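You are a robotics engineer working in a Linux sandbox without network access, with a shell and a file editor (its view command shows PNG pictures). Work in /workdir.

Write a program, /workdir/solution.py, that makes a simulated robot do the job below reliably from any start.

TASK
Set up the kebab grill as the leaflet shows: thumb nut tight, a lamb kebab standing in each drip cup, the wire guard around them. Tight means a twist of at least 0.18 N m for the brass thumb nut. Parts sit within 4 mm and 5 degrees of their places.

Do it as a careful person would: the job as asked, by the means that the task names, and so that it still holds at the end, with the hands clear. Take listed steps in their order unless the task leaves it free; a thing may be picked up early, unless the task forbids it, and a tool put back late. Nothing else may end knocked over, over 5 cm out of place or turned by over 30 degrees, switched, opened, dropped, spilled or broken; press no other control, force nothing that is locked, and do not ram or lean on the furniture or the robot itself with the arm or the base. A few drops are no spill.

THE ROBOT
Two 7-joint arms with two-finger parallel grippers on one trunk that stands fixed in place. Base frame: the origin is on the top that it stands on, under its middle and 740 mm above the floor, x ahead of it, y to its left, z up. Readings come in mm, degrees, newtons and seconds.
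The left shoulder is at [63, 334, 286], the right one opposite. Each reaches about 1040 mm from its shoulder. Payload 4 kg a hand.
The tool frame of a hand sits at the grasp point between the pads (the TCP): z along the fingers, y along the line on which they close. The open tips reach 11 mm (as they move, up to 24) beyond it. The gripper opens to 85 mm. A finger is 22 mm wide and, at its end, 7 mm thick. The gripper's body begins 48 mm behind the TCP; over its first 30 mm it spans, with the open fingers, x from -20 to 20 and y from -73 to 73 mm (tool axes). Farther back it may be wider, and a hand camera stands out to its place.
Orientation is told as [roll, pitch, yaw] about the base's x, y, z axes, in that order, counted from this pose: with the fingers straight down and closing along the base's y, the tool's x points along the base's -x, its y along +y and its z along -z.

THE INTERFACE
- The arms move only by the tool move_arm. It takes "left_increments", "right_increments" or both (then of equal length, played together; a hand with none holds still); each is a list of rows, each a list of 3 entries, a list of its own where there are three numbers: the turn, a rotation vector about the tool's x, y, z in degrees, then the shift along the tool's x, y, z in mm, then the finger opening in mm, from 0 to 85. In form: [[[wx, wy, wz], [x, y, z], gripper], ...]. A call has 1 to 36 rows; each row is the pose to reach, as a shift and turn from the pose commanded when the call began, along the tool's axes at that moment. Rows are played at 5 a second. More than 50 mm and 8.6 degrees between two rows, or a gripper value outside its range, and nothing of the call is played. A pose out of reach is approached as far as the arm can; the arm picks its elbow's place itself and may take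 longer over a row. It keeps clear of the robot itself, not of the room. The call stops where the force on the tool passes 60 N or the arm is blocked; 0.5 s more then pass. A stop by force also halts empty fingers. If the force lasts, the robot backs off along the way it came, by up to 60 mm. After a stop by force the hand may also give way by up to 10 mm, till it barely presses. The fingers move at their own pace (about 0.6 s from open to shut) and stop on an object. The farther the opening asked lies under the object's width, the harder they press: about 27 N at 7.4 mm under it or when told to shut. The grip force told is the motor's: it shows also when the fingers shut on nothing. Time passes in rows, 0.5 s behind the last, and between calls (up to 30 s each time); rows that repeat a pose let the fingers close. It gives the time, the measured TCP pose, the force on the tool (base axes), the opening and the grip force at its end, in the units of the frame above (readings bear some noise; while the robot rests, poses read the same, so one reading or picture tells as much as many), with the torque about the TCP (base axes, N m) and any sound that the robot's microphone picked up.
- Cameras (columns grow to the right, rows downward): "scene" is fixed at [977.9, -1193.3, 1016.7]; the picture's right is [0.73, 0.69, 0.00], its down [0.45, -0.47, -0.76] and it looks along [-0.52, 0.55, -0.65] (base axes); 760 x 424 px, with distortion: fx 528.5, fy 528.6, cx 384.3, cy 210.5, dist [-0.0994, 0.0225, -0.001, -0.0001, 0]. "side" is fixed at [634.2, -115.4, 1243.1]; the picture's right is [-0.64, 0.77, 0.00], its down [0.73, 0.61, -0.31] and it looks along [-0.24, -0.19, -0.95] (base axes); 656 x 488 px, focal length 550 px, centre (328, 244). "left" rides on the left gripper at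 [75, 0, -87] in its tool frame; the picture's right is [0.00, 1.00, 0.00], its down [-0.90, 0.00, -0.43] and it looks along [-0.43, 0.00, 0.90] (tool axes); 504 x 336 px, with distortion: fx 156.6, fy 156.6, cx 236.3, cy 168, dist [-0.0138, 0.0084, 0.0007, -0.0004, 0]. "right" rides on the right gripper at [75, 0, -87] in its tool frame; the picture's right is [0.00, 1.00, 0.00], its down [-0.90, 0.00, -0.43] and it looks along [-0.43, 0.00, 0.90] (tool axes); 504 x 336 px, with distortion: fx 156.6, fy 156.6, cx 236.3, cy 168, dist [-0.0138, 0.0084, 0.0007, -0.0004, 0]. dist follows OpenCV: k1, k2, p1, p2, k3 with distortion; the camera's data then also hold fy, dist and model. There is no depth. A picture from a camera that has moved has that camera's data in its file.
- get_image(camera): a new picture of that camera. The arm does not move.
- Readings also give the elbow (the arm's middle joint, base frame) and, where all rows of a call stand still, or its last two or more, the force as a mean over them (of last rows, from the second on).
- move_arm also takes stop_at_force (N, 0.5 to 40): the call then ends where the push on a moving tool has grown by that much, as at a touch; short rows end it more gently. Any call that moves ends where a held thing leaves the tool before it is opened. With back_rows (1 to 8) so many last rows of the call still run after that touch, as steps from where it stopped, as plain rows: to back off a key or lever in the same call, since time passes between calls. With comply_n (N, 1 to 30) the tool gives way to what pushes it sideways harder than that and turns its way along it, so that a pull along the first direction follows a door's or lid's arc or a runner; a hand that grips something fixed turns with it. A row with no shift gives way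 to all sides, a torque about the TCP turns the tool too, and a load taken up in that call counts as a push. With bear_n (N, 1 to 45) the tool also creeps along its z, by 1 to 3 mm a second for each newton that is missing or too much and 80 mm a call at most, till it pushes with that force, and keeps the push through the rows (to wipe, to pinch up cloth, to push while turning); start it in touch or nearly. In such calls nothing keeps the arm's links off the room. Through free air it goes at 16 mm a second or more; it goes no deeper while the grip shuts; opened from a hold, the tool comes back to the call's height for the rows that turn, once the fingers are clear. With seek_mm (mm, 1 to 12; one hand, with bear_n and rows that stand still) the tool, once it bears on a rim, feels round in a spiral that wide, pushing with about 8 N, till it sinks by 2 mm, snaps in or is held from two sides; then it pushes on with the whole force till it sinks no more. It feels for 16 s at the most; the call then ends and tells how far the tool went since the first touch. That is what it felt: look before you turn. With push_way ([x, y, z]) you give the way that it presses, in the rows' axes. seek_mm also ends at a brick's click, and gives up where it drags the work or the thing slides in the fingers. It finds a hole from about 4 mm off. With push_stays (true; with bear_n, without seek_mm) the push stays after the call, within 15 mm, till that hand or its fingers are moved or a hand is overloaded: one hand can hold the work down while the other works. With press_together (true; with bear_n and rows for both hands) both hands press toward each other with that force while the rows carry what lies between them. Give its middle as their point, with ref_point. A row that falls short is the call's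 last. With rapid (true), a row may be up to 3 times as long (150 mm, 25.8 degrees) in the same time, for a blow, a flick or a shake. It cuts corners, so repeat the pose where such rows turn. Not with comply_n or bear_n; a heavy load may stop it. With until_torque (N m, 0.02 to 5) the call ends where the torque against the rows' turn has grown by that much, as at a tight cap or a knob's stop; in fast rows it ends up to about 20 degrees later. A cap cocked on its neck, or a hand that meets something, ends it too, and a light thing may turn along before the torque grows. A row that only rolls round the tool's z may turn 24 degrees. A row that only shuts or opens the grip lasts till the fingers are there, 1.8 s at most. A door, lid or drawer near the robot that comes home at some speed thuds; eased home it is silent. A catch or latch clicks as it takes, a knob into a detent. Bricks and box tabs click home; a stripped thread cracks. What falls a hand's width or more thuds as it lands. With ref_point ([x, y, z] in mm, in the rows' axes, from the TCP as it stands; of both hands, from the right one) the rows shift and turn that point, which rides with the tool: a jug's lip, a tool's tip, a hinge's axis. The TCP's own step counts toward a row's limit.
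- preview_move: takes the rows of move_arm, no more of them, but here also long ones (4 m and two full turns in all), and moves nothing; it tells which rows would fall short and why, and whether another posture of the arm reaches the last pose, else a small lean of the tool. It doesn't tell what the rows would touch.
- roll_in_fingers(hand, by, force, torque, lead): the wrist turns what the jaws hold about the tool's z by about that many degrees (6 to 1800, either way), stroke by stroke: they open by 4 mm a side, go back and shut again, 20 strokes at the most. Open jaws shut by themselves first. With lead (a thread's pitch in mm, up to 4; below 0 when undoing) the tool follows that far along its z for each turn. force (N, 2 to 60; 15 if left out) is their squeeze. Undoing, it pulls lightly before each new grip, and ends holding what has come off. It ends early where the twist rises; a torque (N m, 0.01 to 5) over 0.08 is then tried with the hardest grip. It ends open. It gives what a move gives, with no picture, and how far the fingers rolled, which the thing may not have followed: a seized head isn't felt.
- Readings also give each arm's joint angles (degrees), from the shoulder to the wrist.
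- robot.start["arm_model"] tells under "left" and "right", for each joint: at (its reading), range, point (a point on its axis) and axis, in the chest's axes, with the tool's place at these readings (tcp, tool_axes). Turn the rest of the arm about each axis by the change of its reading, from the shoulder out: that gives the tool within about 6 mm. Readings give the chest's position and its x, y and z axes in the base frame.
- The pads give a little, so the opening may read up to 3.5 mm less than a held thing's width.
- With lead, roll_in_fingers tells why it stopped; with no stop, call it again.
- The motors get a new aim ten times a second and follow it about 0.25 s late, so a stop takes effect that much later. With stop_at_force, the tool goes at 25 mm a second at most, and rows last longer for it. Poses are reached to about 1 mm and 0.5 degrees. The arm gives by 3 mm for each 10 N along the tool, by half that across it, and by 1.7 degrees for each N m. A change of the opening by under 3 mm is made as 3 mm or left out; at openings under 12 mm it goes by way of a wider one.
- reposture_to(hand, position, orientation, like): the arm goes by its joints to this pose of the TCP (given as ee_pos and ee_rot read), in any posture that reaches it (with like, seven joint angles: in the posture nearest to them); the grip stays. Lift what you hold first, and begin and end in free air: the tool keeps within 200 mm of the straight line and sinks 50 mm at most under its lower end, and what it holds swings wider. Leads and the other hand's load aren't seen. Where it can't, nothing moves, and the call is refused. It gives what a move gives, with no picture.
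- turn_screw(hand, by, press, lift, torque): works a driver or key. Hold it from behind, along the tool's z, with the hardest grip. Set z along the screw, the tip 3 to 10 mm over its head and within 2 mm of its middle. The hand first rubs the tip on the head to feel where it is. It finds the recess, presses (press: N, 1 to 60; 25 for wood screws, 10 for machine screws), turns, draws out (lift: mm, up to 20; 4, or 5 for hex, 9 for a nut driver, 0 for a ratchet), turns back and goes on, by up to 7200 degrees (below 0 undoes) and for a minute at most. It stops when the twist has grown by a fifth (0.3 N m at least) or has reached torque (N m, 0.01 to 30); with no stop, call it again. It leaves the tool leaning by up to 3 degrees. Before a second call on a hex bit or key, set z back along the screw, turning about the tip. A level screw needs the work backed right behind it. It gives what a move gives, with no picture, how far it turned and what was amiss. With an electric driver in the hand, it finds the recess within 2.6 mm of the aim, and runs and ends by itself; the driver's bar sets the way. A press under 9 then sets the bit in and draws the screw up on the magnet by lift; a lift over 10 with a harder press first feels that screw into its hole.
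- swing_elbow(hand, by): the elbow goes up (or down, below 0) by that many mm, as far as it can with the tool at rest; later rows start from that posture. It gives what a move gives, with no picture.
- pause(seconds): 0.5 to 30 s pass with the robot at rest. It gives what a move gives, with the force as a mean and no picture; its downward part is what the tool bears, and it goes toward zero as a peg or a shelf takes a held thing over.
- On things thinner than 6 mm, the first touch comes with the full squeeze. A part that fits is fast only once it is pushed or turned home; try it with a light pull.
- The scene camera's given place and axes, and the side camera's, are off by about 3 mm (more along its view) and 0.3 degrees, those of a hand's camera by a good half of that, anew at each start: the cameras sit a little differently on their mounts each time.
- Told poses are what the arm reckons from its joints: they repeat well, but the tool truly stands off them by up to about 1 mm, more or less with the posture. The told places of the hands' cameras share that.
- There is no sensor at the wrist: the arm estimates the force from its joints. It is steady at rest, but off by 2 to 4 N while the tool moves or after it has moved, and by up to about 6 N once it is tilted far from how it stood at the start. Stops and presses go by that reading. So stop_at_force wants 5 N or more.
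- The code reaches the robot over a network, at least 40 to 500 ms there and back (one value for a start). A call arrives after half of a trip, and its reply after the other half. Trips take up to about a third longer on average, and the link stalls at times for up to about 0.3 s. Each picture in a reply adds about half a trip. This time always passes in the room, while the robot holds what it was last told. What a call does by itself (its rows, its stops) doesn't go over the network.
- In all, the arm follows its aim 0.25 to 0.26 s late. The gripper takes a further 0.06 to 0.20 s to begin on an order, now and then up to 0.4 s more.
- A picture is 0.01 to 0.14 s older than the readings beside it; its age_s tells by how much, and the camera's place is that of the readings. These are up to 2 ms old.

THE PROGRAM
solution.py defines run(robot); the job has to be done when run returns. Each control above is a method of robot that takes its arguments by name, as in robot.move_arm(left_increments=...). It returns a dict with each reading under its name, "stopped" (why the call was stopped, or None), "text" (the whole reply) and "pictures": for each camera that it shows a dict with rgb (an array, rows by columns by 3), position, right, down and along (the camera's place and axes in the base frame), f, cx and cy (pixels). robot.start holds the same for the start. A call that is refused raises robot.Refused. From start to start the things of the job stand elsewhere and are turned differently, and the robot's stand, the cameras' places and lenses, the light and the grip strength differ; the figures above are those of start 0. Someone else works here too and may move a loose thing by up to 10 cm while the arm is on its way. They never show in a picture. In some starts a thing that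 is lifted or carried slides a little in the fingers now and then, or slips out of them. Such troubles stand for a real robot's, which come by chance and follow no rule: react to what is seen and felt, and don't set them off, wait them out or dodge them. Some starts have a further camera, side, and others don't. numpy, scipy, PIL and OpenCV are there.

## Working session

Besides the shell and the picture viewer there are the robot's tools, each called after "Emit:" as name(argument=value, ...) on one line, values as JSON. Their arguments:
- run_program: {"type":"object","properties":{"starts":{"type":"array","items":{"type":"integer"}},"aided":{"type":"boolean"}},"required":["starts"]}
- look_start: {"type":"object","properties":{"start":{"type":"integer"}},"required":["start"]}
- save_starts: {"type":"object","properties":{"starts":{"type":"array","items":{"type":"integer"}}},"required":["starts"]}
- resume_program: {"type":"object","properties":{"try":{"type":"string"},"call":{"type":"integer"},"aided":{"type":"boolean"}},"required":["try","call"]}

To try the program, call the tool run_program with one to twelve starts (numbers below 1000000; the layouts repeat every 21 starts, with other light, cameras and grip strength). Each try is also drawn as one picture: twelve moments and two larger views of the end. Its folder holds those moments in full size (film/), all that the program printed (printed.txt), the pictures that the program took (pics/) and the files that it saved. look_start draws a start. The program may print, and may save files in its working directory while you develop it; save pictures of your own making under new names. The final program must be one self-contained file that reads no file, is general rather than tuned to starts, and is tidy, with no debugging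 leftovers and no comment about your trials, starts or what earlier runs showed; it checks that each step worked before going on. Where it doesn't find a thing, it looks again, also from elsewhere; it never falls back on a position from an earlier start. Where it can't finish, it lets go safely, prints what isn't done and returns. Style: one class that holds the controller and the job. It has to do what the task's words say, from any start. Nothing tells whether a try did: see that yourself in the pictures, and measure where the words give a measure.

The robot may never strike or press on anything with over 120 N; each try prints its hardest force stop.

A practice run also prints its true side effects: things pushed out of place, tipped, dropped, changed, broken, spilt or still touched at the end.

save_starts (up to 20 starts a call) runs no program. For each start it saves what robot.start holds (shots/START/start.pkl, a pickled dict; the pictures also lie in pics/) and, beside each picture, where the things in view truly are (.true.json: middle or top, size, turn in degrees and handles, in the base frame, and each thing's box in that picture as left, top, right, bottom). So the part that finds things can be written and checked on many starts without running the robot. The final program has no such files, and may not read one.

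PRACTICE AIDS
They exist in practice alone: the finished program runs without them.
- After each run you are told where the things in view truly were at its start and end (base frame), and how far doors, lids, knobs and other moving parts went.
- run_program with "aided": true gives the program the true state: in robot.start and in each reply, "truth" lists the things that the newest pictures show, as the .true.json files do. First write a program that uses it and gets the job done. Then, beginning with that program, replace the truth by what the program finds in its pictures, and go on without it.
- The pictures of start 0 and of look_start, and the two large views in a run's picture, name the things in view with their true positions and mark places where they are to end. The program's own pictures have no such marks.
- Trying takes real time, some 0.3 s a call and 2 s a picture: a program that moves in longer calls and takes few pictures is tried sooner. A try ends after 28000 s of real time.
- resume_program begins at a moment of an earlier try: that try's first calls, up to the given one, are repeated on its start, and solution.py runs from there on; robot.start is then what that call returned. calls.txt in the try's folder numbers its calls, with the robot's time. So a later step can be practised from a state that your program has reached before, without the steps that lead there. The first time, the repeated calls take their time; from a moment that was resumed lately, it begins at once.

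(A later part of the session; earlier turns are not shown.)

```bash
cd /workdir; cat dev/src/2_plan.py; grep -n "def find_guard" -B2 -A75 dev/src/*.py | cut -d- -f3- | head -130; cd tmp; python show.py 046_start127 126 127 128 129
```

```text
    # ---------------------------------------------------------------- planning grips

    def part_posts(self, part):
        foot, axis = part.pose[:3, 3], part.pose[:3, 2]
        lean = np.hypot(*axis[:2])
        posts = []
        for radius, low, high in SHAPES[part.kind]:
            count = int(lean * (high - low) / 10) + 1
            for along in low + (np.arange(count) + .5) * (high - low) / count:
                x, y, z = foot + along * axis
                half = (high - low) / count / 2
                posts.append((x, y, radius + half * lean / 2, -1., z + half * abs(axis[2]) + radius * lean))
        if part.kind == 'guard':
            posts += [(*(foot + side * 104 * part.pose[:3, 0])[:2], 19., -1., foot[2] + 148) for side in (-1, 1)]
        return posts

    def posts(self, hand, skip=None, moving=False):
        """Everything that stands about, as upright cylinders (x, y, radius, from, to)."""
        posts = self.robot_posts(hand, moving) + self.unknown
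        if self.grill is not None:
            x, y = self.grill[:2]
            posts += [(x, y, BASE_RADIUS, -1., PLATE_Z - 6), (x, y, 8.5, -1., 178.), (x, y, 3., -1., STUD_Z)]
            posts += [(*seat[:2], 21., -1., SEAT_Z) for seat in self.seats(self.grill, self.front)]
        for part in self.parts:
            if part is not skip and not any(part is load for load in self.load.values()):
                posts += self.part_posts(part)
        return posts

    @classmethod
    def seats(cls, grill, front):
        return grill[..., None, :] + SEAT_CIRCLE * cls.flat(np.add.outer(front, np.arange(SEATS) * 360 / SEATS))

    def floor(self, points, grow=0.):
        """The height of the top under the given points, or of the board, the rack or the plate on it."""
        height = np.zeros(points.shape[:-1])
        for slab, half, top in ((self.board, BOARD_HALF, BOARD_Z), (self.rack, RACK_HALF, RACK_Z)):
            if slab is not None:
                x, y, _ = np.moveaxis((points - slab[:3, 3]) @ slab[:3, :3], -1, 0)
                height = np.where((abs(x) < half[0] + grow) & (abs(y) < half[1] + grow), top, height)
        if self.grill is not None:
            x, y, _ = np.moveaxis(points - self.grill, -1, 0)
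            height = np.where(np.hypot(x, y) < PLATE_RADIUS + grow, PLATE_Z, height)
        return height

    def sunk(self, poses, points, grow=0.):
        """For each pose, how deep the lowest of the points is under the floor."""
        body = self.apply(poses, points)
        return (self.floor(body, grow) - body[..., 2]).max(axis=-1)

    def grip_frame(self, kind, tilt, rise=0.):
        """The tool in a part's frame, the camera toward x, leaning by `tilt`."""
        grip, angle = GRIPS[kind], np.radians(max(abs(tilt), .01))
        middle, slope = (grip.length - rise) / 2, np.tan(angle)
        corner = -(max(-middle / slope, middle * slope - 2 * PAD_HALF / np.cos(angle)) + middle * slope) / 2
        tip = [np.copysign(1, tilt) * (corner - PAD_HALF * np.cos(angle)), 0.,
               grip.low + rise + PAD_HALF * np.sin(angle)]
        axes = self.facing(0., tilt)
        return self.frame(tip - self.tip_reach(grip.width) * axes[:, 2], axes)

    def alike(self, kind, pose):
        """The poses at which a part looks the same as at `pose`."""
        poses = pose @ self.frame(axes=self.spin(np.arange(0., 360., 180. if kind == 'guard' else 10.)))
        if kind == 'tube' and pose[2, 2] < .5:
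            return np.r_[poses, poses @ self.frame(130 * UP, self.turn([180., 0., 0.]))]
        return poses

    def usual_grips(self, kind):
        """The ways to hold an upright part; the guard is held by its top band, between two kebabs and off its tabs."""
        usual, spots, rises = GRIPS[kind], [np.eye(4)], (0., 2.5)
        if kind == 'guard':
            gaps, rises = (np.arange(SEATS) + .5) * 360 / SEATS - 90, (0.,)
            spots = [self.frame(GUARD_RADIUS * self.flat(angle), self.spin(angle + side))
                     for angle in gaps for side in (-90, 90) if abs(self.wrap(angle, 180.)) > 25]
        return [Item(cost=.08 * abs(abs(tilt) - abs(usual.tilts[0])) + rise + (tilt < 0),
                     local=spot @ self.grip_frame(kind, tilt, rise),
                     gap=usual.gap, width=usual.width, shut=usual.shut, pivot=usual.low, tilt=tilt)
                for spot in spots for tilt in usual.tilts for rise in rises]

    def odd_grips(self, part, zones, cramped=False):
        """For each of the zones of a part as it lies, and each tilt of the tool, the grip with the longest contact.
        In a cramped spot the fingers open less, and the hand leans sideways."""
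        solid, poses = [(0., 0., *drum) for drum in SHAPES[part.kind]], self.alike(part.kind, part.pose)[:36]
        rolls, more = ([-2, 0, 2, 16, 18, 20], 10.) if cramped else ([0, 18], 18.)
        poses = poses[(abs(poses[:, 2, 1]).argmin() + np.array(rolls)) % len(poses)]
        sides, depths = (grid.ravel() for grid in np.meshgrid(np.linspace(-9., 9., 9), [1.5, 3., 4.5, 6.5, 10., 15.]))
        grips = {}
        for low, high, width in zones:
            tip, pivot, meat = self.tip_reach(width), (low + high) / 2, part.kind == 'kebab' and width > 20
            floor = self.floor(self.apply(part.pose, pivot * UP[None]), -3.)[0] + 1.5
            asked = None if meat else max(GRIPS[part.kind].shut, width - 6.5)
            shut, spread = (np.vstack([self.box_points(box, 8.) for box in self.finger_boxes(gap)])
                            for gap in (width + 4, width + more))
            touched = np.stack(np.meshgrid([-2., 0., 2.], [0.], np.arange(low + .5, high)), -1).reshape(-1, 3)
            for pose, tilt in itertools.product(poses, np.arange(-180., 180., 15. if meat else 7.5)):
                axes = self.facing(0., tilt)
                if pose[2, :3] @ axes[:, 2] > -.3:
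                    continue
                frames = self.frame(pivot * UP - np.c_[sides, 0 * sides, tip - depths] @ axes.T, axes)
                x, _, z = np.moveaxis(self.apply(np.linalg.inv(frames), touched), -1, 0)
                contact = ((abs(x) < PAD_HALF - 1) & (z < tip - 1) & (z > tip - 36)).sum(axis=1) / 3
                costs = (.5 * np.maximum(10 - contact, 0) + 3 * (1 - contact / (high - low))
                         + .05 * abs(sides) + .05 * abs(depths - 6))
                for index in np.argsort(costs):
                    way = self.shifted(frames[index], np.multiply.outer([0., 12., 24.], pose[2, :3]))
                    fingers = np.vstack([self.apply(way[0], shut), *self.apply(way, spread)])
                    if (contact[index] > 3 and self.apply(pose, fingers)[:, 2].min() > floor
                            and self.distance(fingers[None], solid) > 1):
                        droops = part.kind == 'kebab' and not meat and not -50 < tilt < 65
                        grips[low, tilt, index] = Item(
                            cost=costs[index] + meat * (10 + abs(pivot - 90) / 15) + 20 * droops, local=frames[index],
                            gap=width + more, width=width, shut=asked, pivot=pivot, tilt=tilt)
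                        break
        return list(grips.values())

    def onward_grips(self, part):
        """The grips with which a part can go straight to its place. A kebab's tip has to be in the camera's sight."""
        if part.kind == 'kebab' and not self.stands('kebab', part.pose):
            return [Item(**dict(vars(grip), cost=grip.cost + .2 * max(abs(grip.tilt) - 45, 0) + 5 * (grip.tilt < 50)))
                    for grip in self.odd_grips(part, ZONES['kebab'][:1]) if -50 < grip.tilt < 65]
        return [grip for grip in self.usual_grips(part.kind)
                if part.pose[2, 2] > .5 and not (part.kind == 'guard' and grip.tilt)]

    def rate(self, hand, poses, lifts, points, posts):
        """How well the tool can come straight down to each pose; under 0 it can't."""
        way = self.shifted(poses[:, None], np.multiply.outer(lifts, UP))
        slack = self.posture(hand, way).slack.min(axis=1)
        score = np.where(slack < 0, slack - 50, slack)
        good = np.flatnonzero(slack >= 0)
        if len(good):
            room = self.clearance(hand, way[good].reshape(-1, 4, 4), points, posts).reshape(len(good), -1).min(axis=1)
            room = np.where(self.sunk(poses[good], points, 3.) > -1., -5., room)
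            score[good] = np.minimum(np.minimum(slack[good], 12.), room - 2) + .05 * (
                np.minimum(slack[good], 30.) + np.minimum(room, 30.)) * (room > 2)
        return score

    def best_pick(self, hand, part, grip):
        """The best side to take a part from, and its rating; a side that has failed is a last choice."""
        poses, points = self.alike(part.kind, part.pose) @ grip.local, self.hand_points(grip.gap, grip.width)
        score = self.rate(hand, poses, [0., 20., 45., 75.], points, self.posts(hand, part))
        score -= 8 * abs(poses[:, 2, 1]) * (score > 8)
        for miss in self.misses:
            near = np.linalg.norm(poses[:, :3, 3] - miss[:3, 3], axis=1) < 25
            turned_alike = (abs(poses[:, :3, 1] @ miss[:3, 1]) > .85) & (poses[:, :3, 2] @ miss[:3, 2] > .9)
            score[near & turned_alike & (score > 0)] /= 10
        return score.max(), poses[score.argmax()]

    def best_put(self, hand, part, grip, goal):
        """The best side to put a part down from, and its rating. On a stopover it may fall the last bit.
        A kebab had better be in reach high over its place, too, where it passes the others."""
        poses, posts = goal.poses @ grip.local, np.array(self.posts(hand, part))
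        points, fall = self.hand_points(grip.width + goal.spread, grip.width), 0.
        if not goal.final:
            tips = self.box_points([(-11, 11), (-40, 40), (0, self.tip_reach(grip.width))], 99.)
            fall = np.clip(self.sunk(poses, tips) + 2, 0, 9)
            poses = self.shifted(poses, fall[:, None] * UP)
        else:
            apart = np.hypot(*(posts[:, :2] - goal.pose[:2, 3]).T)
            under = apart < PLATE_RADIUS if part.kind == 'guard' else (apart < 5) & (posts[:, 2] > 15)
            posts[under, 4] = np.minimum(posts[under, 4], goal.pose[2, 3] - 12)
        score = self.rate(hand, poses, np.linspace(0., goal.drop, 4), points, posts) * (1 - fall / 30)
        if goal.final and part.kind == 'kebab':
            score *= np.clip(1 + self.posture(hand, self.shifted(poses, 200 * UP)).slack / 20, .2, 1.)
        return score.max(), poses[score.argmax()]

    def plan(self, part, grips, goals, hands=HANDS, routed=True):
        """The best hand, grip and two tool poses that take a part to one of the goals, or None."""
        best = None
        for grip, hand in itertools.product(sorted(grips, key=lambda grip: grip.cost), hands):
            take = None
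            for goal in goals:
                if best is not None and best.score > min(15., 1.1 * (take or 15.) + 1.5) - grip.cost - goal.cost:
                    continue
                take, pick = self.best_pick(hand, part, grip) if take is None else (take, pick)
                if take < 0:
                    break
                leave, put = self.best_put(hand, part, grip, goal)
                plan = Item(score=min(take, leave) + .1 * max(take, leave) - grip.cost - goal.cost,
                            part=part, hand=hand, grip=grip, goal=goal, pick=pick, put=put, grips=grips)
                if leave >= 0 and (best is None or plan.score > best.score) and (not routed or self.connects(plan)):
                    best = plan
        return best

    def connects(self, plan):
        """Whether there is a way from the pick to the put."""
        load = self.apply(np.linalg.inv(plan.grip.local), self.part_points(plan.part.kind))
        points = np.vstack([self.hand_points(plan.grip.width), load])
        return self.route(plan.hand, self.shifted(plan.pick, 75 * UP), self.shifted(plan.put, plan.goal.drop * UP),
                          points, self.posts(plan.hand, plan.part)) is not None

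    def goal(self, kind, seat=None, cost=0.):
        """The place of a part on the grill."""
        place = PLACES[kind]
        foot = self.grill if seat is None else self.seats(self.grill, self.front)[seat]
        if kind == 'kebab':
            foot = self.cups[seat].pose[:3, 3] * [1, 1, 0]
        pose = self.frame(foot + place.z * UP, self.spin(self.front + 90))
        return Item(pose=pose, poses=pose[None] if kind == 'guard' else self.alike(kind, pose), drop=place.drop,
                    entry=place.entry, spread=12., seat=seat, cost=cost, final=True)

    def goals(self, kind):
        """The free places for a kind of part; of the seats, those near a shoulder come first,
        and those that gave trouble last."""
        if kind not in ('cup', 'kebab'):
            return [self.goal(kind)]
        seats = self.seats(self.grill, self.front)
        taken = [part.seat for part in self.parts if part.placed and part.kind == kind]
        order = np.argsort(np.min([np.linalg.norm(seats - spot, axis=1) for spot in self.shoulder.values()], axis=0))
        order = sorted(order, key=lambda seat: self.balked.count((kind, seat)))
        free = [seat for seat in order if seat not in taken]
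        return [self.goal(kind, seat, 2. * rank) for rank, seat in enumerate(free)]

    def resting(self, kind, spots, headings, tilt):
        """Poses of a part that rests on the floor with its middle over the spots, tilted toward the headings."""
        axes = self.spin(headings) @ self.turn([0., tilt, 0.])
        poses = self.frame(spots - SHAPES[kind][-1][2] / 2 * axes[..., 2], axes)
        return self.shifted(poses, self.sunk(poses, self.part_points(kind))[..., None] * UP)

    def free_poses(self, part):
        """Poses on free level spots, upright or for a kebab lying; first those near, on the board and off the edge."""
        back, right, left = self.area
        spots = self.grid((back + 40, right + 40), (self.grill[0] + 150, left - 40), 50.).reshape(-1, 1, 3)
        costs = (np.linalg.norm(spots - (self.middle(part) + self.grill) / 2, axis=-1)
                 - 100 * (self.floor(spots) == BOARD_Z) + 2 * np.maximum(spots[..., 0] - self.grill[0] - 70, 0))
        headings, tilt = (np.arange(0., 360., 45.), 90.) if part.kind == 'kebab' else (np.zeros(1), 0.)
        poses = self.resting(part.kind, spots[costs.ravel().argsort()], headings, tilt).reshape(-1, 4, 4)
        body = self.apply(poses, self.part_points(part.kind))
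        level = np.ptp(np.c_[self.floor(body, 15.), self.floor(body, -15.)], axis=1) == 0
        clear = self.distance(body, self.posts(HANDS[0], part)) > 35
        return poses[level & clear & (self.floor(body).max(axis=1) <= BOARD_Z)]

    def stopovers(self, part, goals):
        """A few free spots from which a hand can take the part on to one of the goals."""
        start, stops, grips = part.pose, [], None
        for part.pose in self.free_poses(part)[:80]:
            if all(np.linalg.norm(stop.pose[:3, 3] - part.pose[:3, 3]) > 80 for stop in stops) and len(stops) < 7:
                grips = grips or self.onward_grips(part)
                plan = self.plan(part, grips, goals, routed=False)
                if plan and plan.score > 2:
                    stops.append(Item(pose=part.pose, spot=self.middle(part) * [1, 1, 0],
                                      cost=4 + len(stops) / 2 - plan.score / 4))
        part.pose = start
        return stops

    def relay(self, part, goals):
        """A plan that sets a part down in the open and more upright, so that another grip can take it on.
        It isn't left upside down where it has lain before."""
        kind, stops, headings = part.kind, self.stopovers(part, goals), np.arange(0., 360., 10.)
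        self.tried.append(self.middle(part))
        fresh = [stop for stop in stops if all(np.hypot(*(stop.spot - spot)[:2]) >= 40 for spot in self.tried)]

        def leaning(stop, tilt):
            if kind == 'kebab':
                return self.alike(kind, stop.pose)
            return np.concatenate([self.resting(kind, stop.spot, headings, side) for side in {tilt, -tilt}])

        for cramped in (False, True):
            grips = self.odd_grips(part, ZONES[kind], cramped)
            grips += self.usual_grips(kind) if part.pose[2, 2] > .5 else []
            for tilts in RESTS[kind]:
                plan = self.plan(part, grips, [
                    Item(poses=leaning(stop, tilt), drop=45., spread=40. if kind == 'cup' else 20.,
                         cost=stop.cost + .12 * (tilt - tilts[0]), final=False)
                    for tilt in tilts for stop in (stops if tilt < 100 else fresh)])
                if plan:
                    return plan
        return None

    def choose(self, kind):
        """The plan for the next part of a kind: what has fallen comes first. Failing a direct way, the part goes
        to a stopover, and failing that, a small part that is in the way does."""
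        goals, plans = self.goals(kind), []
        parts = sorted(self.loose(kind), key=lambda part: not part.fallen)
        for part in parts:
            plan = self.plan(part, self.onward_grips(part), goals)
            if part.fallen and (plan is None or plan.score < -8):
                plan = self.relay(part, goals) or plan
            plans += [plan] if plan else []
            if plan and (part.fallen or plan.score > 9):
                return plan
        for part in parts:
            plans = plans or [plan for plan in [not part.fallen and self.relay(part, goals)] if plan]
        for other in self.beside(self.middle(parts[0])):
            if other.kind != kind and other.kind in ('ring', 'cap', 'nut', 'cup'):
                plans = plans or [plan for plan in [self.relay(other, self.goals(other.kind))] if plan]
        if not plans:
            raise RuntimeError(f'no hand gets a grip on a {kind}')
        return max(plans, key=lambda plan: plan.score)
        return poses[ndimage.gaussian_filter1d(dark, 1.5, mode='wrap').argmax()], score

dev/src/5_parts.py:288:    def find_guard(self, views, grid):
        for point in self.peaks(self.disc_map(views, grid + 148 * UP, GUARD_RADIUS), grid, .3, 1):
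            pose, score = self.fit_guard(self.witnesses(views, point + 148 * UP), self.frame(point))
            if score > .35:
                return [self.part('guard', pose, score)]
        return []
```

View /workdir/tmp/a.png

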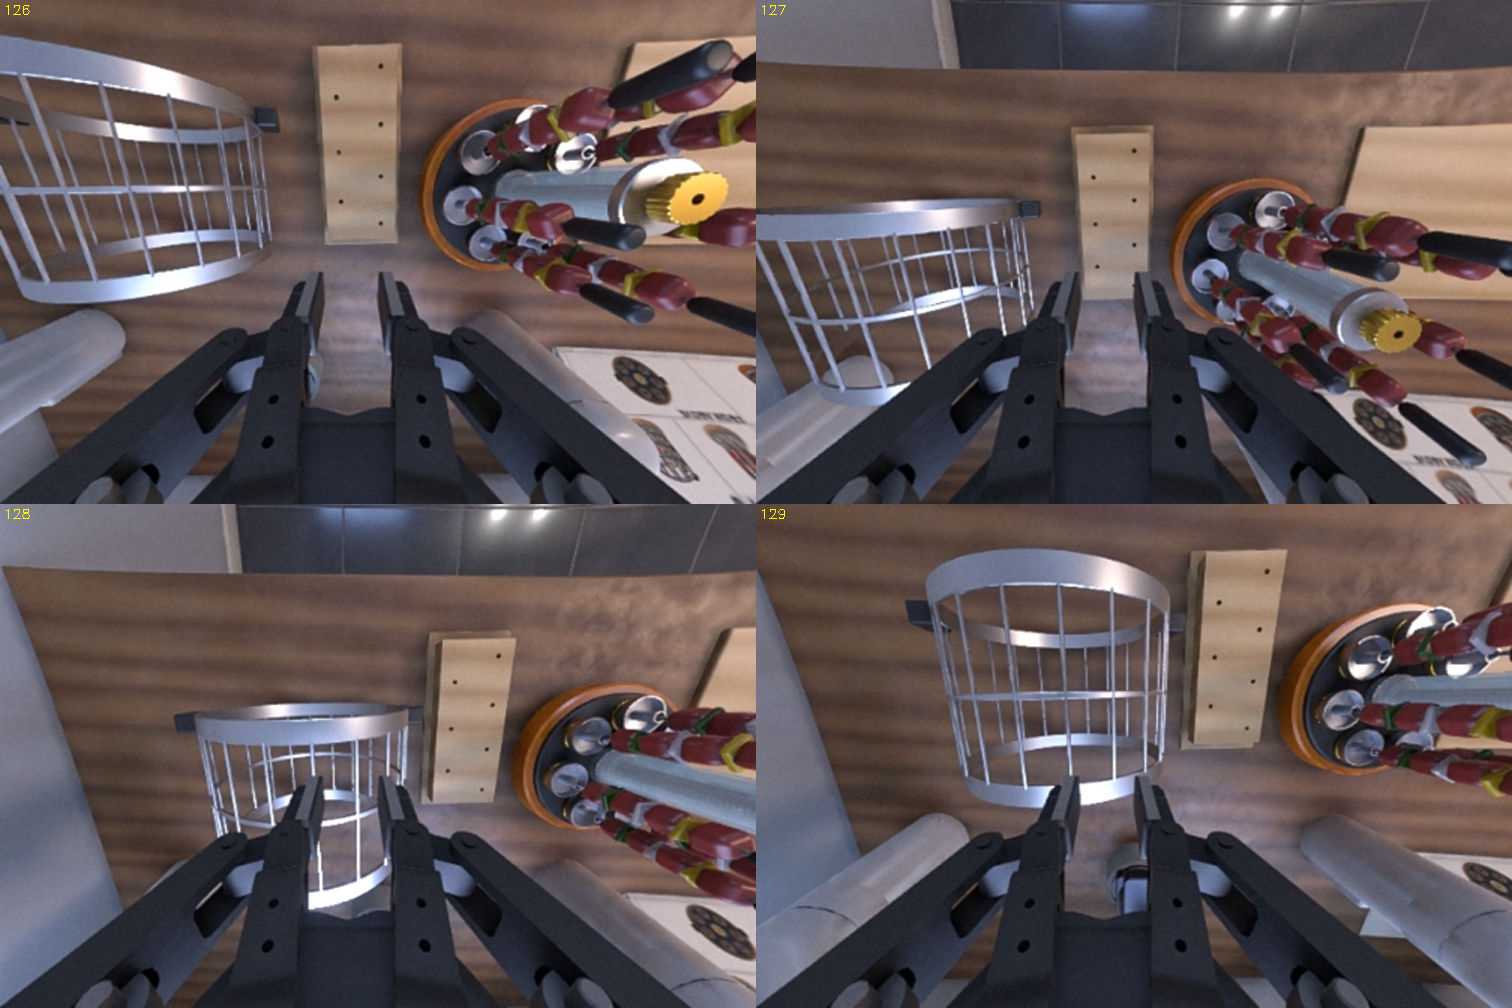

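```bash
cd /workdir; for d in runs/0[2-4]*; do [ -f $d/log.txt ] && grep -HE "slipped out|left the tool'|left the tool; the commanded pose is now the measured one\)'" $d/log.txt | grep raised | sed -E 's/\[[0-9|]*\] !! //; s/raised RuntimeError//; s/runs.//; s/.log.txt//' | cut -c1-110; done | awk '{print}' | tail -90; ls -d runs/0[2-4]* | wc -l; ls runs | cut -c1-3 | uniq -c | tail -22 | tr '\n' ' '; grep -n "def fit_guard" -A22 dev/src/5_parts.py; grep -n "def stands" -A8 dev/src/*.py; grep -n "def measure" -A8 dev/src/*.py | tail -12; grep -n "def refit(" -A16 dev/src/*.py
```

```text
024_start5:lift ('the nut slipped out')
024_start5:take ('the nut slipped out')
024_start5:install ('the nut is not in its place: the nut slipped out')
032_start0:follow ('the right hand was stopped on its way (stopped in row 4 (right hand): the held thing left 
032_start0:put ('the right hand was stopped on its way (stopped in row 4 (right hand): the held thing left the
032_start0:lift ('the cup slipped out')
032_start0:take ('the cup slipped out')
032_start3:lift ('the cap slipped out')
032_start3:take ('the cap slipped out')
032_start3:lift ('the cup slipped out')
032_start3:take ('the cup slipped out')
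032_start3:follow ('the left hand was stopped on its way (stopped in row 6 (left hand): the held thing left th
032_start3:put ('the left hand was stopped on its way (stopped in row 6 (left hand): the held thing left the t
032_start3:install ('the guard is not in its place: the left hand was stopped on its way (stopped in row 6 (le
032_start8:lift ('the ring slipped out')
032_start8:take ('the ring slipped out')
032_start8:lift ('the kebab slipped out')
032_start8:take ('the kebab slipped out')
035_start19:take ('the cup slipped out')
035_start19:take ('the cup slipped out')
035_start19:take ('the kebab slipped out')
035_start5:take ('the kebab slipped out')
035_start5:take ('the kebab slipped out')
035_start5:take ('the kebab slipped out')
035_start5:follow ('the left hand was stopped on its way (stopped in row 12 (left hand): the held thing left t
036_start1:take ('the cup slipped out')
036_start12:take ('the cup slipped out')
036_start3:take ('the cup slipped out')
039_start35:follow ('the right hand was stopped on its way (stopped in row 8 (right hand): the held thing left
039_start38:take ('the cap slipped out')
039_start38:follow ('the right hand was stopped on its way (stopped in row 6 (right hand): the held thing left
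039_start39:follow ('the right hand was stopped on its way (stopped in row 4 (right hand): the held thing left
040_start24:take ('the tube slipped out')
040_start24:take ('the guard slipped out')
040_start43:take ('the kebab slipped out')
040_start44:follow ('the right hand was stopped on its way (stopped in row 4 (right hand): the held thing left
040_start47:follow ('the left hand was stopped on its way (stopped in row 4 (left hand): the held thing left t
040_start47:take ('the cup slipped out')
040_start47:take ('the kebab slipped out')
040_start47:lower ('the guard slipped out')
040_start51:take ('the kebab slipped out')
040_start55:take ('the cap slipped out')
040_start60:take ('the nut slipped out')
040_start60:take ('the kebab slipped out')
040_start60:take ('the kebab slipped out')
040_start60:take ('the kebab slipped out')
041_start47:set_down ('the guard slipped out')
042_start111:follow ('the right hand was stopped on its way (stopped in row 8 (right hand): the held thing lef
042_start111:take ('the cup slipped out')
044_start110:take ('the cup slipped out')
044_start110:take ('the kebab slipped out')
044_start60:follow ('the right hand was stopped on its way (stopped in row 5 (right hand): the held thing left
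046_start127:follow ('the right hand was stopped on its way (stopped in row 7 (right hand): the held thing lef
046_start129:take ('the cup slipped out')
046_start129:take ('the kebab slipped out')
046_start130:take ('the kebab slipped out')
046_start131:take ('the guard slipped out')
046_start132:take ('the cup slipped out')
133
      1 025       1 026       1 027       1 028       1 029       1 030       1 031       6 032       3 033       3 034       3 035      12 036       1 037       1 038      12 039      12 040       3 041      12 042       6 043      12 044       6 045      12 046 274:    def fit_guard(self, views, pose, shift=4.):
275-        """The guard near `pose`, with x toward one of its two black tabs, and how well it shows."""
276-        pose, score = self.fit(views, 'guard', pose, np.diag([shift, shift, 1., 1., 1., 0.])[:5], 1.)
277-        poses = pose @ self.frame(axes=self.spin(np.arange(-90., 90.)))
278-        marks = np.array([(x, y, 145.) for y in (-20., -10., 0., 10., 20.) for x in (-112., -106., 106., 112.)])
279-        weights = np.repeat([-1.5, 1., 1., 1., -1.5], 4)
280-        dark = 0.
281-        for view in views:
282-            pixels = self.project(view, self.apply(poses, marks))
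283-            cool = np.clip(1 - 8 * self.sample(self.hue(view, 'warmth'), pixels), 0, 1)
284-            shown = self.sample(self.in_sight(view), pixels).reshape(-1, 5, 4).min(axis=1)
285-            dark += (self.sample(self.hue(view, 'black'), pixels) * cool * np.tile(shown, 5)) @ weights
286-        return poses[ndimage.gaussian_filter1d(dark, 1.5, mode='wrap').argmax()], score
287-
288-    def find_guard(self, views, grid):
289-        for point in self.peaks(self.disc_map(views, grid + 148 * UP, GUARD_RADIUS), grid, .3, 1):
290-            pose, score = self.fit_guard(self.witnesses(views, point + 148 * UP), self.frame(point))
291-            if score > .35:
292-                return [self.part('guard', pose, score)]
293-        return []
dev/src/5_parts.py:67:    def stands(kind, pose):
dev/src/5_parts.py-68-        return pose[2, 2] > (.99 if kind == 'kebab' else .7)
dev/src/5_parts.py-69-
dev/src/5_parts.py-70-    def measure(self, kind, pose):
dev/src/5_parts.py-71-        """The way of matching that suits a part at this pose."""
dev/src/5_parts.py-72-        if kind in ('tube', 'guard') or self.stands(kind, pose):
dev/src/5_parts.py-73-            return self.match
dev/src/5_parts.py-74-        return self.stripes if kind == 'kebab' else self.outline
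dev/src/5_parts.py-75-
dev/src/5_parts.py-129-            return .6 * value + .4 * np.clip(sign * (inside - outside) / .15, -1, 1).mean(axis=1)
dev/src/5_parts.py-130-
--
dev/src/7_job.py:150:        def measure(poses):
dev/src/7_job.py-151-            pixels = self.project(view, self.apply(poses[:, None], hulls))
dev/src/7_job.py-152-            scores = []
dev/src/7_job.py-153-            for pieces in np.round(8 * (3 * (pixels - low) + 1)).astype(np.int32):
dev/src/7_job.py-154-                drawing = np.zeros(tints[0].shape, np.uint8)
dev/src/7_job.py-155-                for label, piece in enumerate(pieces, 1):
dev/src/7_job.py-156-                    cv2.fillConvexPoly(drawing, cv2.convexHull(piece), label, cv2.LINE_8, 3)
dev/src/7_job.py-157-                scores.append(sum(np.vdot(cv2.LUT(drawing, colour), tint) for colour, tint in zip(colours, tints)))
dev/src/7_job.py-158-            return np.array(scores) / (6 + 3 * coarse / 1.8) + 6 * self.match(view, 'kebab', poses, fine)
dev/src/5_parts.py:89:    def refit(self, views, kind, pose, shift=3., lean=16., measure=None):
dev/src/5_parts.py-90-        """Fit a loose part, first roughly and then finely. Returns its pose and how well it shows."""
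dev/src/5_parts.py-91-        freedoms = np.zeros((5, 6))
dev/src/5_parts.py-92-        freedoms[:3, :3], freedoms[3:, 3:] = shift * np.eye(3), lean * pose[:3, :2].T
dev/src/5_parts.py-93-        pose, _ = self.fit(views, kind, pose, freedoms, 1.2, 9, 120, measure)
dev/src/5_parts.py-94-        return self.fit(views, kind, pose, freedoms / 2.5, 0., 9, 80, measure)
dev/src/5_parts.py-95-
dev/src/5_parts.py-96-    def sights(self, view, points):
dev/src/5_parts.py-97-        """How much a picture counts for each point: nothing where it's hidden, more where it's near."""
dev/src/5_parts.py-98-        shown = self.sample(self.in_sight(view), self.project(view, points)) > .9
dev/src/5_parts.py-99-        return shown * (300 / np.linalg.norm(points - view.pose[:3, 3], axis=-1)) ** 3
dev/src/5_parts.py-100-
dev/src/5_parts.py-101-    def witnesses(self, views, point, most=4):
dev/src/5_parts.py-102-        """The pictures that show the surroundings of a point best."""
dev/src/5_parts.py-103-        points = point + 20 * self.flat(np.arange(0., 360., 90.))
dev/src/5_parts.py-104-        weights = np.array([self.sights(view, points).min() for view in views])
dev/src/5_parts.py-105-        return [views[index] for index in np.argsort(-weights)[:most] if weights[index] > 0]
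```

```bash
cd /workdir; sed -n 1,112p dev/src/5_parts.py; grep -n "def look(" -A40 dev/src/3_vision.py; grep -n "def climb" -A18 dev/src/*.py; grep -n "def grid" -A8 dev/src/*.py; ls tmp/*.py | tr '\n' ' '; cat tmp/exp.py; grep -n "left the tool" -B3 -A3 runs/046_start127/calls.txt | cut -c1-200; grep -n " 134[0-9]\." runs/046_start127/calls.txt | cut -c1-150
```

```text
    # ---------------------------------------------------------------- finding the round parts

    def edges(self, view, soft=0.):
        """For each pixel the direction of the edge there, as its doubled angle, scaled by its clarity."""
        if not hasattr(view, 'edges'):
            logs = np.log(self.blur(view.rgb, .7) + 15)
            layers = 2.5 * logs - 1.5 * logs.mean(axis=-1, keepdims=True)
            x, y = cv2.Scharr(layers, -1, 1, 0) / 32, cv2.Scharr(layers, -1, 0, 1) / 32
            xx, yy, xy = (x * x).sum(-1), (y * y).sum(-1), (x * y).sum(-1)
            scale = self.in_sight(view) / (1.5 * self.blur(xx + yy, 2.) + .4 * (xx + yy) + .003)
            view.edges = {0.: np.dstack([(yy - xx) * scale, -2 * xy * scale])}
        if soft not in view.edges:
            view.edges[soft] = self.blur(view.edges[0.], soft) * (1 + soft / 2)
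        return view.edges[soft]

    def along(self, view, pixels, tangents, soft):
        """How well edges of the picture run through the pixels in the given directions."""
        field, (x, y) = self.sample(self.edges(view, soft), pixels), np.moveaxis(tangents, -1, 0)
        return (field[..., 0] * (x * x - y * y) + field[..., 1] * 2 * x * y) / (x * x + y * y + 1e-6)

    def match(self, view, kind, poses, soft=0.):
        """How well a part of this kind shows at each of the poses, from 0 to about 1."""
        marks = MARKS[kind]
        local = (np.linalg.inv(view.pose) @ poses).astype(np.float32)
        eye = np.linalg.inv(local)[:, :3, 3]

        def seen(points):
            return self.lens(view, self.apply(local, points.astype(np.float32)))

        total = np.zeros(len(poses))
        for radius, height, weight in marks.rims:
            around = self.flat(np.linspace(0., 360., int(12 + radius), endpoint=False))
            pixels = seen(radius * around + height * UP)
            values = self.along(view, pixels, np.roll(pixels, 1, axis=1) - np.roll(pixels, -1, axis=1), soft)
            if weight < 0:
                values *= 2 * (eye @ around.T > radius)
            total += abs(weight) * values.mean(axis=1)
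        if marks.hole:
            height, inner, outer, weight = marks.hole
            around = self.flat(np.arange(0., 360., 45.))
            hole, wall = (self.sample(self.hue(view, 'light'), seen(radius * around + height * UP))
                          for radius in (inner, outer))
            shown = self.sample(self.in_sight(view), seen(outer * around + height * UP)).min(axis=1)
            total += weight * shown * np.tanh((wall - hole) / .3).mean(axis=1)
        if marks.sides:
            radius, low, high, weight = marks.sides
            graze = np.degrees(np.arccos(np.minimum(radius / np.hypot(eye[:, 0], eye[:, 1]), 1.)))
            for side in (-1, 1):
                pixels = seen(radius * self.flat(self.bearing(eye) + side * graze)[:, None]
                              + np.linspace(low, high, 16)[:, None] * UP)
                values = self.along(view, pixels, np.gradient(pixels, axis=1), soft)
                total += weight / 2 * values.mean(axis=1) * (graze > 0)
        return total

    def nudged(self, pose, pivot, changes):
        """The pose shifted by changes[:3] and turned by changes[3:] about the point `pivot` up its axis."""
        centre = pose[:3, 3] + pivot * pose[:3, 2]
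        axes = self.turn(changes[..., 3:]) @ pose[:3, :3]
        return self.frame(centre + changes[..., :3] - pivot * axes[..., 2], axes)

    @staticmethod
    def part(kind, pose, score):
        return Item(kind=kind, pose=pose, score=score, placed=False, fallen=False, seat=None)

    @staticmethod
    def stands(kind, pose):
        return pose[2, 2] > (.99 if kind == 'kebab' else .7)

    def measure(self, kind, pose):
        """The way of matching that suits a part at this pose."""
        if kind in ('tube', 'guard') or self.stands(kind, pose):
            return self.match
        return self.stripes if kind == 'kebab' else self.outline

    def fit(self, views, kind, pose, freedoms, soft=0., rounds=12, count=100, measure=None):
        """The best match near `pose`; the rows of `freedoms` are the likely shifts and turns."""
        freedoms, measure = np.array(freedoms, float), measure or self.measure(kind, pose)
        pivot = MARKS[kind].rims[0][1] if measure == self.match else SHAPES[kind][-1][2] / 2

        def score(trials):
            poses = self.nudged(pose, pivot, trials @ freedoms)
            shows = sum(measure(view, kind, poses, soft) for view in views) / len(views)
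            return shows - .004 * (trials ** 2).sum(axis=1)

        best, top = self.climb(score, np.zeros(len(freedoms)), np.ones(len(freedoms)), rounds, count)
        return self.nudged(pose, pivot, best @ freedoms), top

    def refit(self, views, kind, pose, shift=3., lean=16., measure=None):
        """Fit a loose part, first roughly and then finely. Returns its pose and how well it shows."""
        freedoms = np.zeros((5, 6))
        freedoms[:3, :3], freedoms[3:, 3:] = shift * np.eye(3), lean * pose[:3, :2].T
        pose, _ = self.fit(views, kind, pose, freedoms, 1.2, 9, 120, measure)
        return self.fit(views, kind, pose, freedoms / 2.5, 0., 9, 80, measure)

    def sights(self, view, points):
        """How much a picture counts for each point: nothing where it's hidden, more where it's near."""
        shown = self.sample(self.in_sight(view), self.project(view, points)) > .9
        return shown * (300 / np.linalg.norm(points - view.pose[:3, 3], axis=-1)) ** 3

    def witnesses(self, views, point, most=4):
        """The pictures that show the surroundings of a point best."""
        points = point + 20 * self.flat(np.arange(0., 360., 90.))
        weights = np.array([self.sights(view, points).min() for view in views])
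        return [views[index] for index in np.argsort(-weights)[:most] if weights[index] > 0]

    def mapped(self, views, grid, measure):
        """The mean over the pictures of `measure(view, points)` on a grid of points."""
        total, weight = np.zeros(grid.shape[:-1]), np.full(grid.shape[:-1], .3)
        for view in views:
            share = self.sights(view, grid)
            shown = share > .1
112:    def look(self, target, distance, hands=HANDS, heading=None, slant=0., side=None):
113-        """A list with a picture of `target` from a hand's camera; empty if no hand gets there.
114-        The camera keeps near the line of `heading`, and looks down at `slant` from `side`."""
115-        for spot in self.viewpoints(target, distance, hands, heading, slant, side)[:20:4]:
116-            if self.travel(spot.hand, spot.pose):
117-                return [self.snap(spot.hand)]
118-        return []
dev/src/3_vision.py:60:    def climb(score, start, spread, rounds=14, count=120):
dev/src/3_vision.py-61-        """Maximise a function of many trial vectors at once by narrowing random trials."""
dev/src/3_vision.py-62-        chance = np.random.default_rng(0)
dev/src/3_vision.py-63-        middle, spread = np.array(start, float), np.diag(np.square(np.array(spread, float)))
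dev/src/3_vision.py-64-        best, top = middle, -np.inf
dev/src/3_vision.py-65-        for _ in range(rounds):
dev/src/3_vision.py-66-            trials = chance.multivariate_normal(middle, spread, count, method='eigh')
dev/src/3_vision.py-67-            trials[0], trials[1] = middle, best
dev/src/3_vision.py-68-            values = score(trials)
dev/src/3_vision.py-69-            elite = trials[np.argsort(values)[-count // 8:]]
dev/src/3_vision.py-70-            best, top = elite[-1], values.max()
dev/src/3_vision.py-71-            spread = .3 * spread + .7 * (elite - middle).T @ (elite - middle) / len(elite)
dev/src/3_vision.py-72-            middle = elite.mean(axis=0)
dev/src/3_vision.py-73-        return best, top
dev/src/3_vision.py-74-
dev/src/3_vision.py-75-    def snap(self, camera):
dev/src/3_vision.py-76-        self.now = {**self.now, **self.robot.get_image(camera=camera)}
dev/src/3_vision.py-77-        return self.view_of(self.now['pictures'][camera], camera)
dev/src/3_vision.py-78-
dev/src/5_parts.py:140:    def grid(low, high, step=4.):
dev/src/5_parts.py-141-        """Evenly spaced points on the top."""
dev/src/5_parts.py-142-        x, y = np.arange(low[0], high[0], step), np.arange(low[1], high[1], step)
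dev/src/5_parts.py-143-        return np.stack(np.meshgrid(x, y, [0.]), -1)[:, :, 0]
dev/src/5_parts.py-144-
dev/src/5_parts.py-145-    def mosaic(self, views, grid, stuff):
dev/src/5_parts.py-146-        """How much the pictures show of the named stuff on a grid of points."""
dev/src/5_parts.py-147-        return self.mapped(views, grid,
dev/src/5_parts.py-148-                           lambda view, points: self.sample(self.hue(view, stuff), self.project(view, points)))
tmp/b.py tmp/b1.py tmp/b2.py tmp/b3.py tmp/b4.py tmp/b5.py tmp/b6.py tmp/before.py tmp/cases.py tmp/data.py tmp/e.py tmp/e1.py tmp/e10.py tmp/e2.py tmp/e3.py tmp/e4.py tmp/e40.py tmp/e41.py tmp/e46.py tmp/e5.py tmp/e6.py tmp/e7.py tmp/e8.py tmp/e9.py tmp/ed.py tmp/eq.py tmp/exp.py tmp/g1.py tmp/g2.py tmp/g3.py tmp/g4.py tmp/g5.py tmp/g6.py tmp/g7.py tmp/g8.py tmp/g9.py tmp/geo.py tmp/k1.py tmp/k2.py tmp/k3.py tmp/k4.py tmp/k5.py tmp/k6.py tmp/k7.py tmp/m1.py tmp/m10.py tmp/m2.py tmp/m3.py tmp/m4.py tmp/m5.py tmp/m6.py tmp/m7.py tmp/m8.py tmp/m9.py tmp/mk.py tmp/mont.py tmp/n1.py tmp/n2.py tmp/n3.py tmp/n4.py tmp/n5.py tmp/n6.py tmp/n7.py tmp/n8.py tmp/n9.py tmp/r.py tmp/show.py tmp/t1.py tmp/t10.py tmp/t11.py tmp/t12.py tmp/t13.py tmp/t14.py tmp/t15.py tmp/t16.py tmp/t17.py tmp/t18.py tmp/t19.py tmp/t2.py tmp/t20.py tmp/t21.py tmp/t22.py tmp/t3.py tmp/t30.py tmp/t31.py tmp/t32.py tmp/t33.py tmp/t34.py tmp/t35.py tmp/t36.py tmp/t37.py tmp/t38.py tmp/t39.py tmp/t4.py tmp/t40.py tmp/t5.py tmp/t6.py tmp/t7.py tmp/t8.py tmp/t9.py tmp/tidy1.py tmp/v.py """python tmp/exp.py body.py : a solution.py that runs body(A) from the start"""
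import sys,subprocess
subprocess.run(['python','/workdir/dev/build.py'])
s=open('/workdir/solution.py').read()+'\n'+open(sys.argv[1]).read()+'''
def run(robot):
    body(KebabGrill(robot))
'''
open('/workdir/solution.py','w').write(s)
594:594 1340.9 s move_arm
595:595 1341.3 s get_image
596:596 1344.1 s move_arm
597:597 1346.0 s move_arm
598:598 1347.5 s move_arm
```

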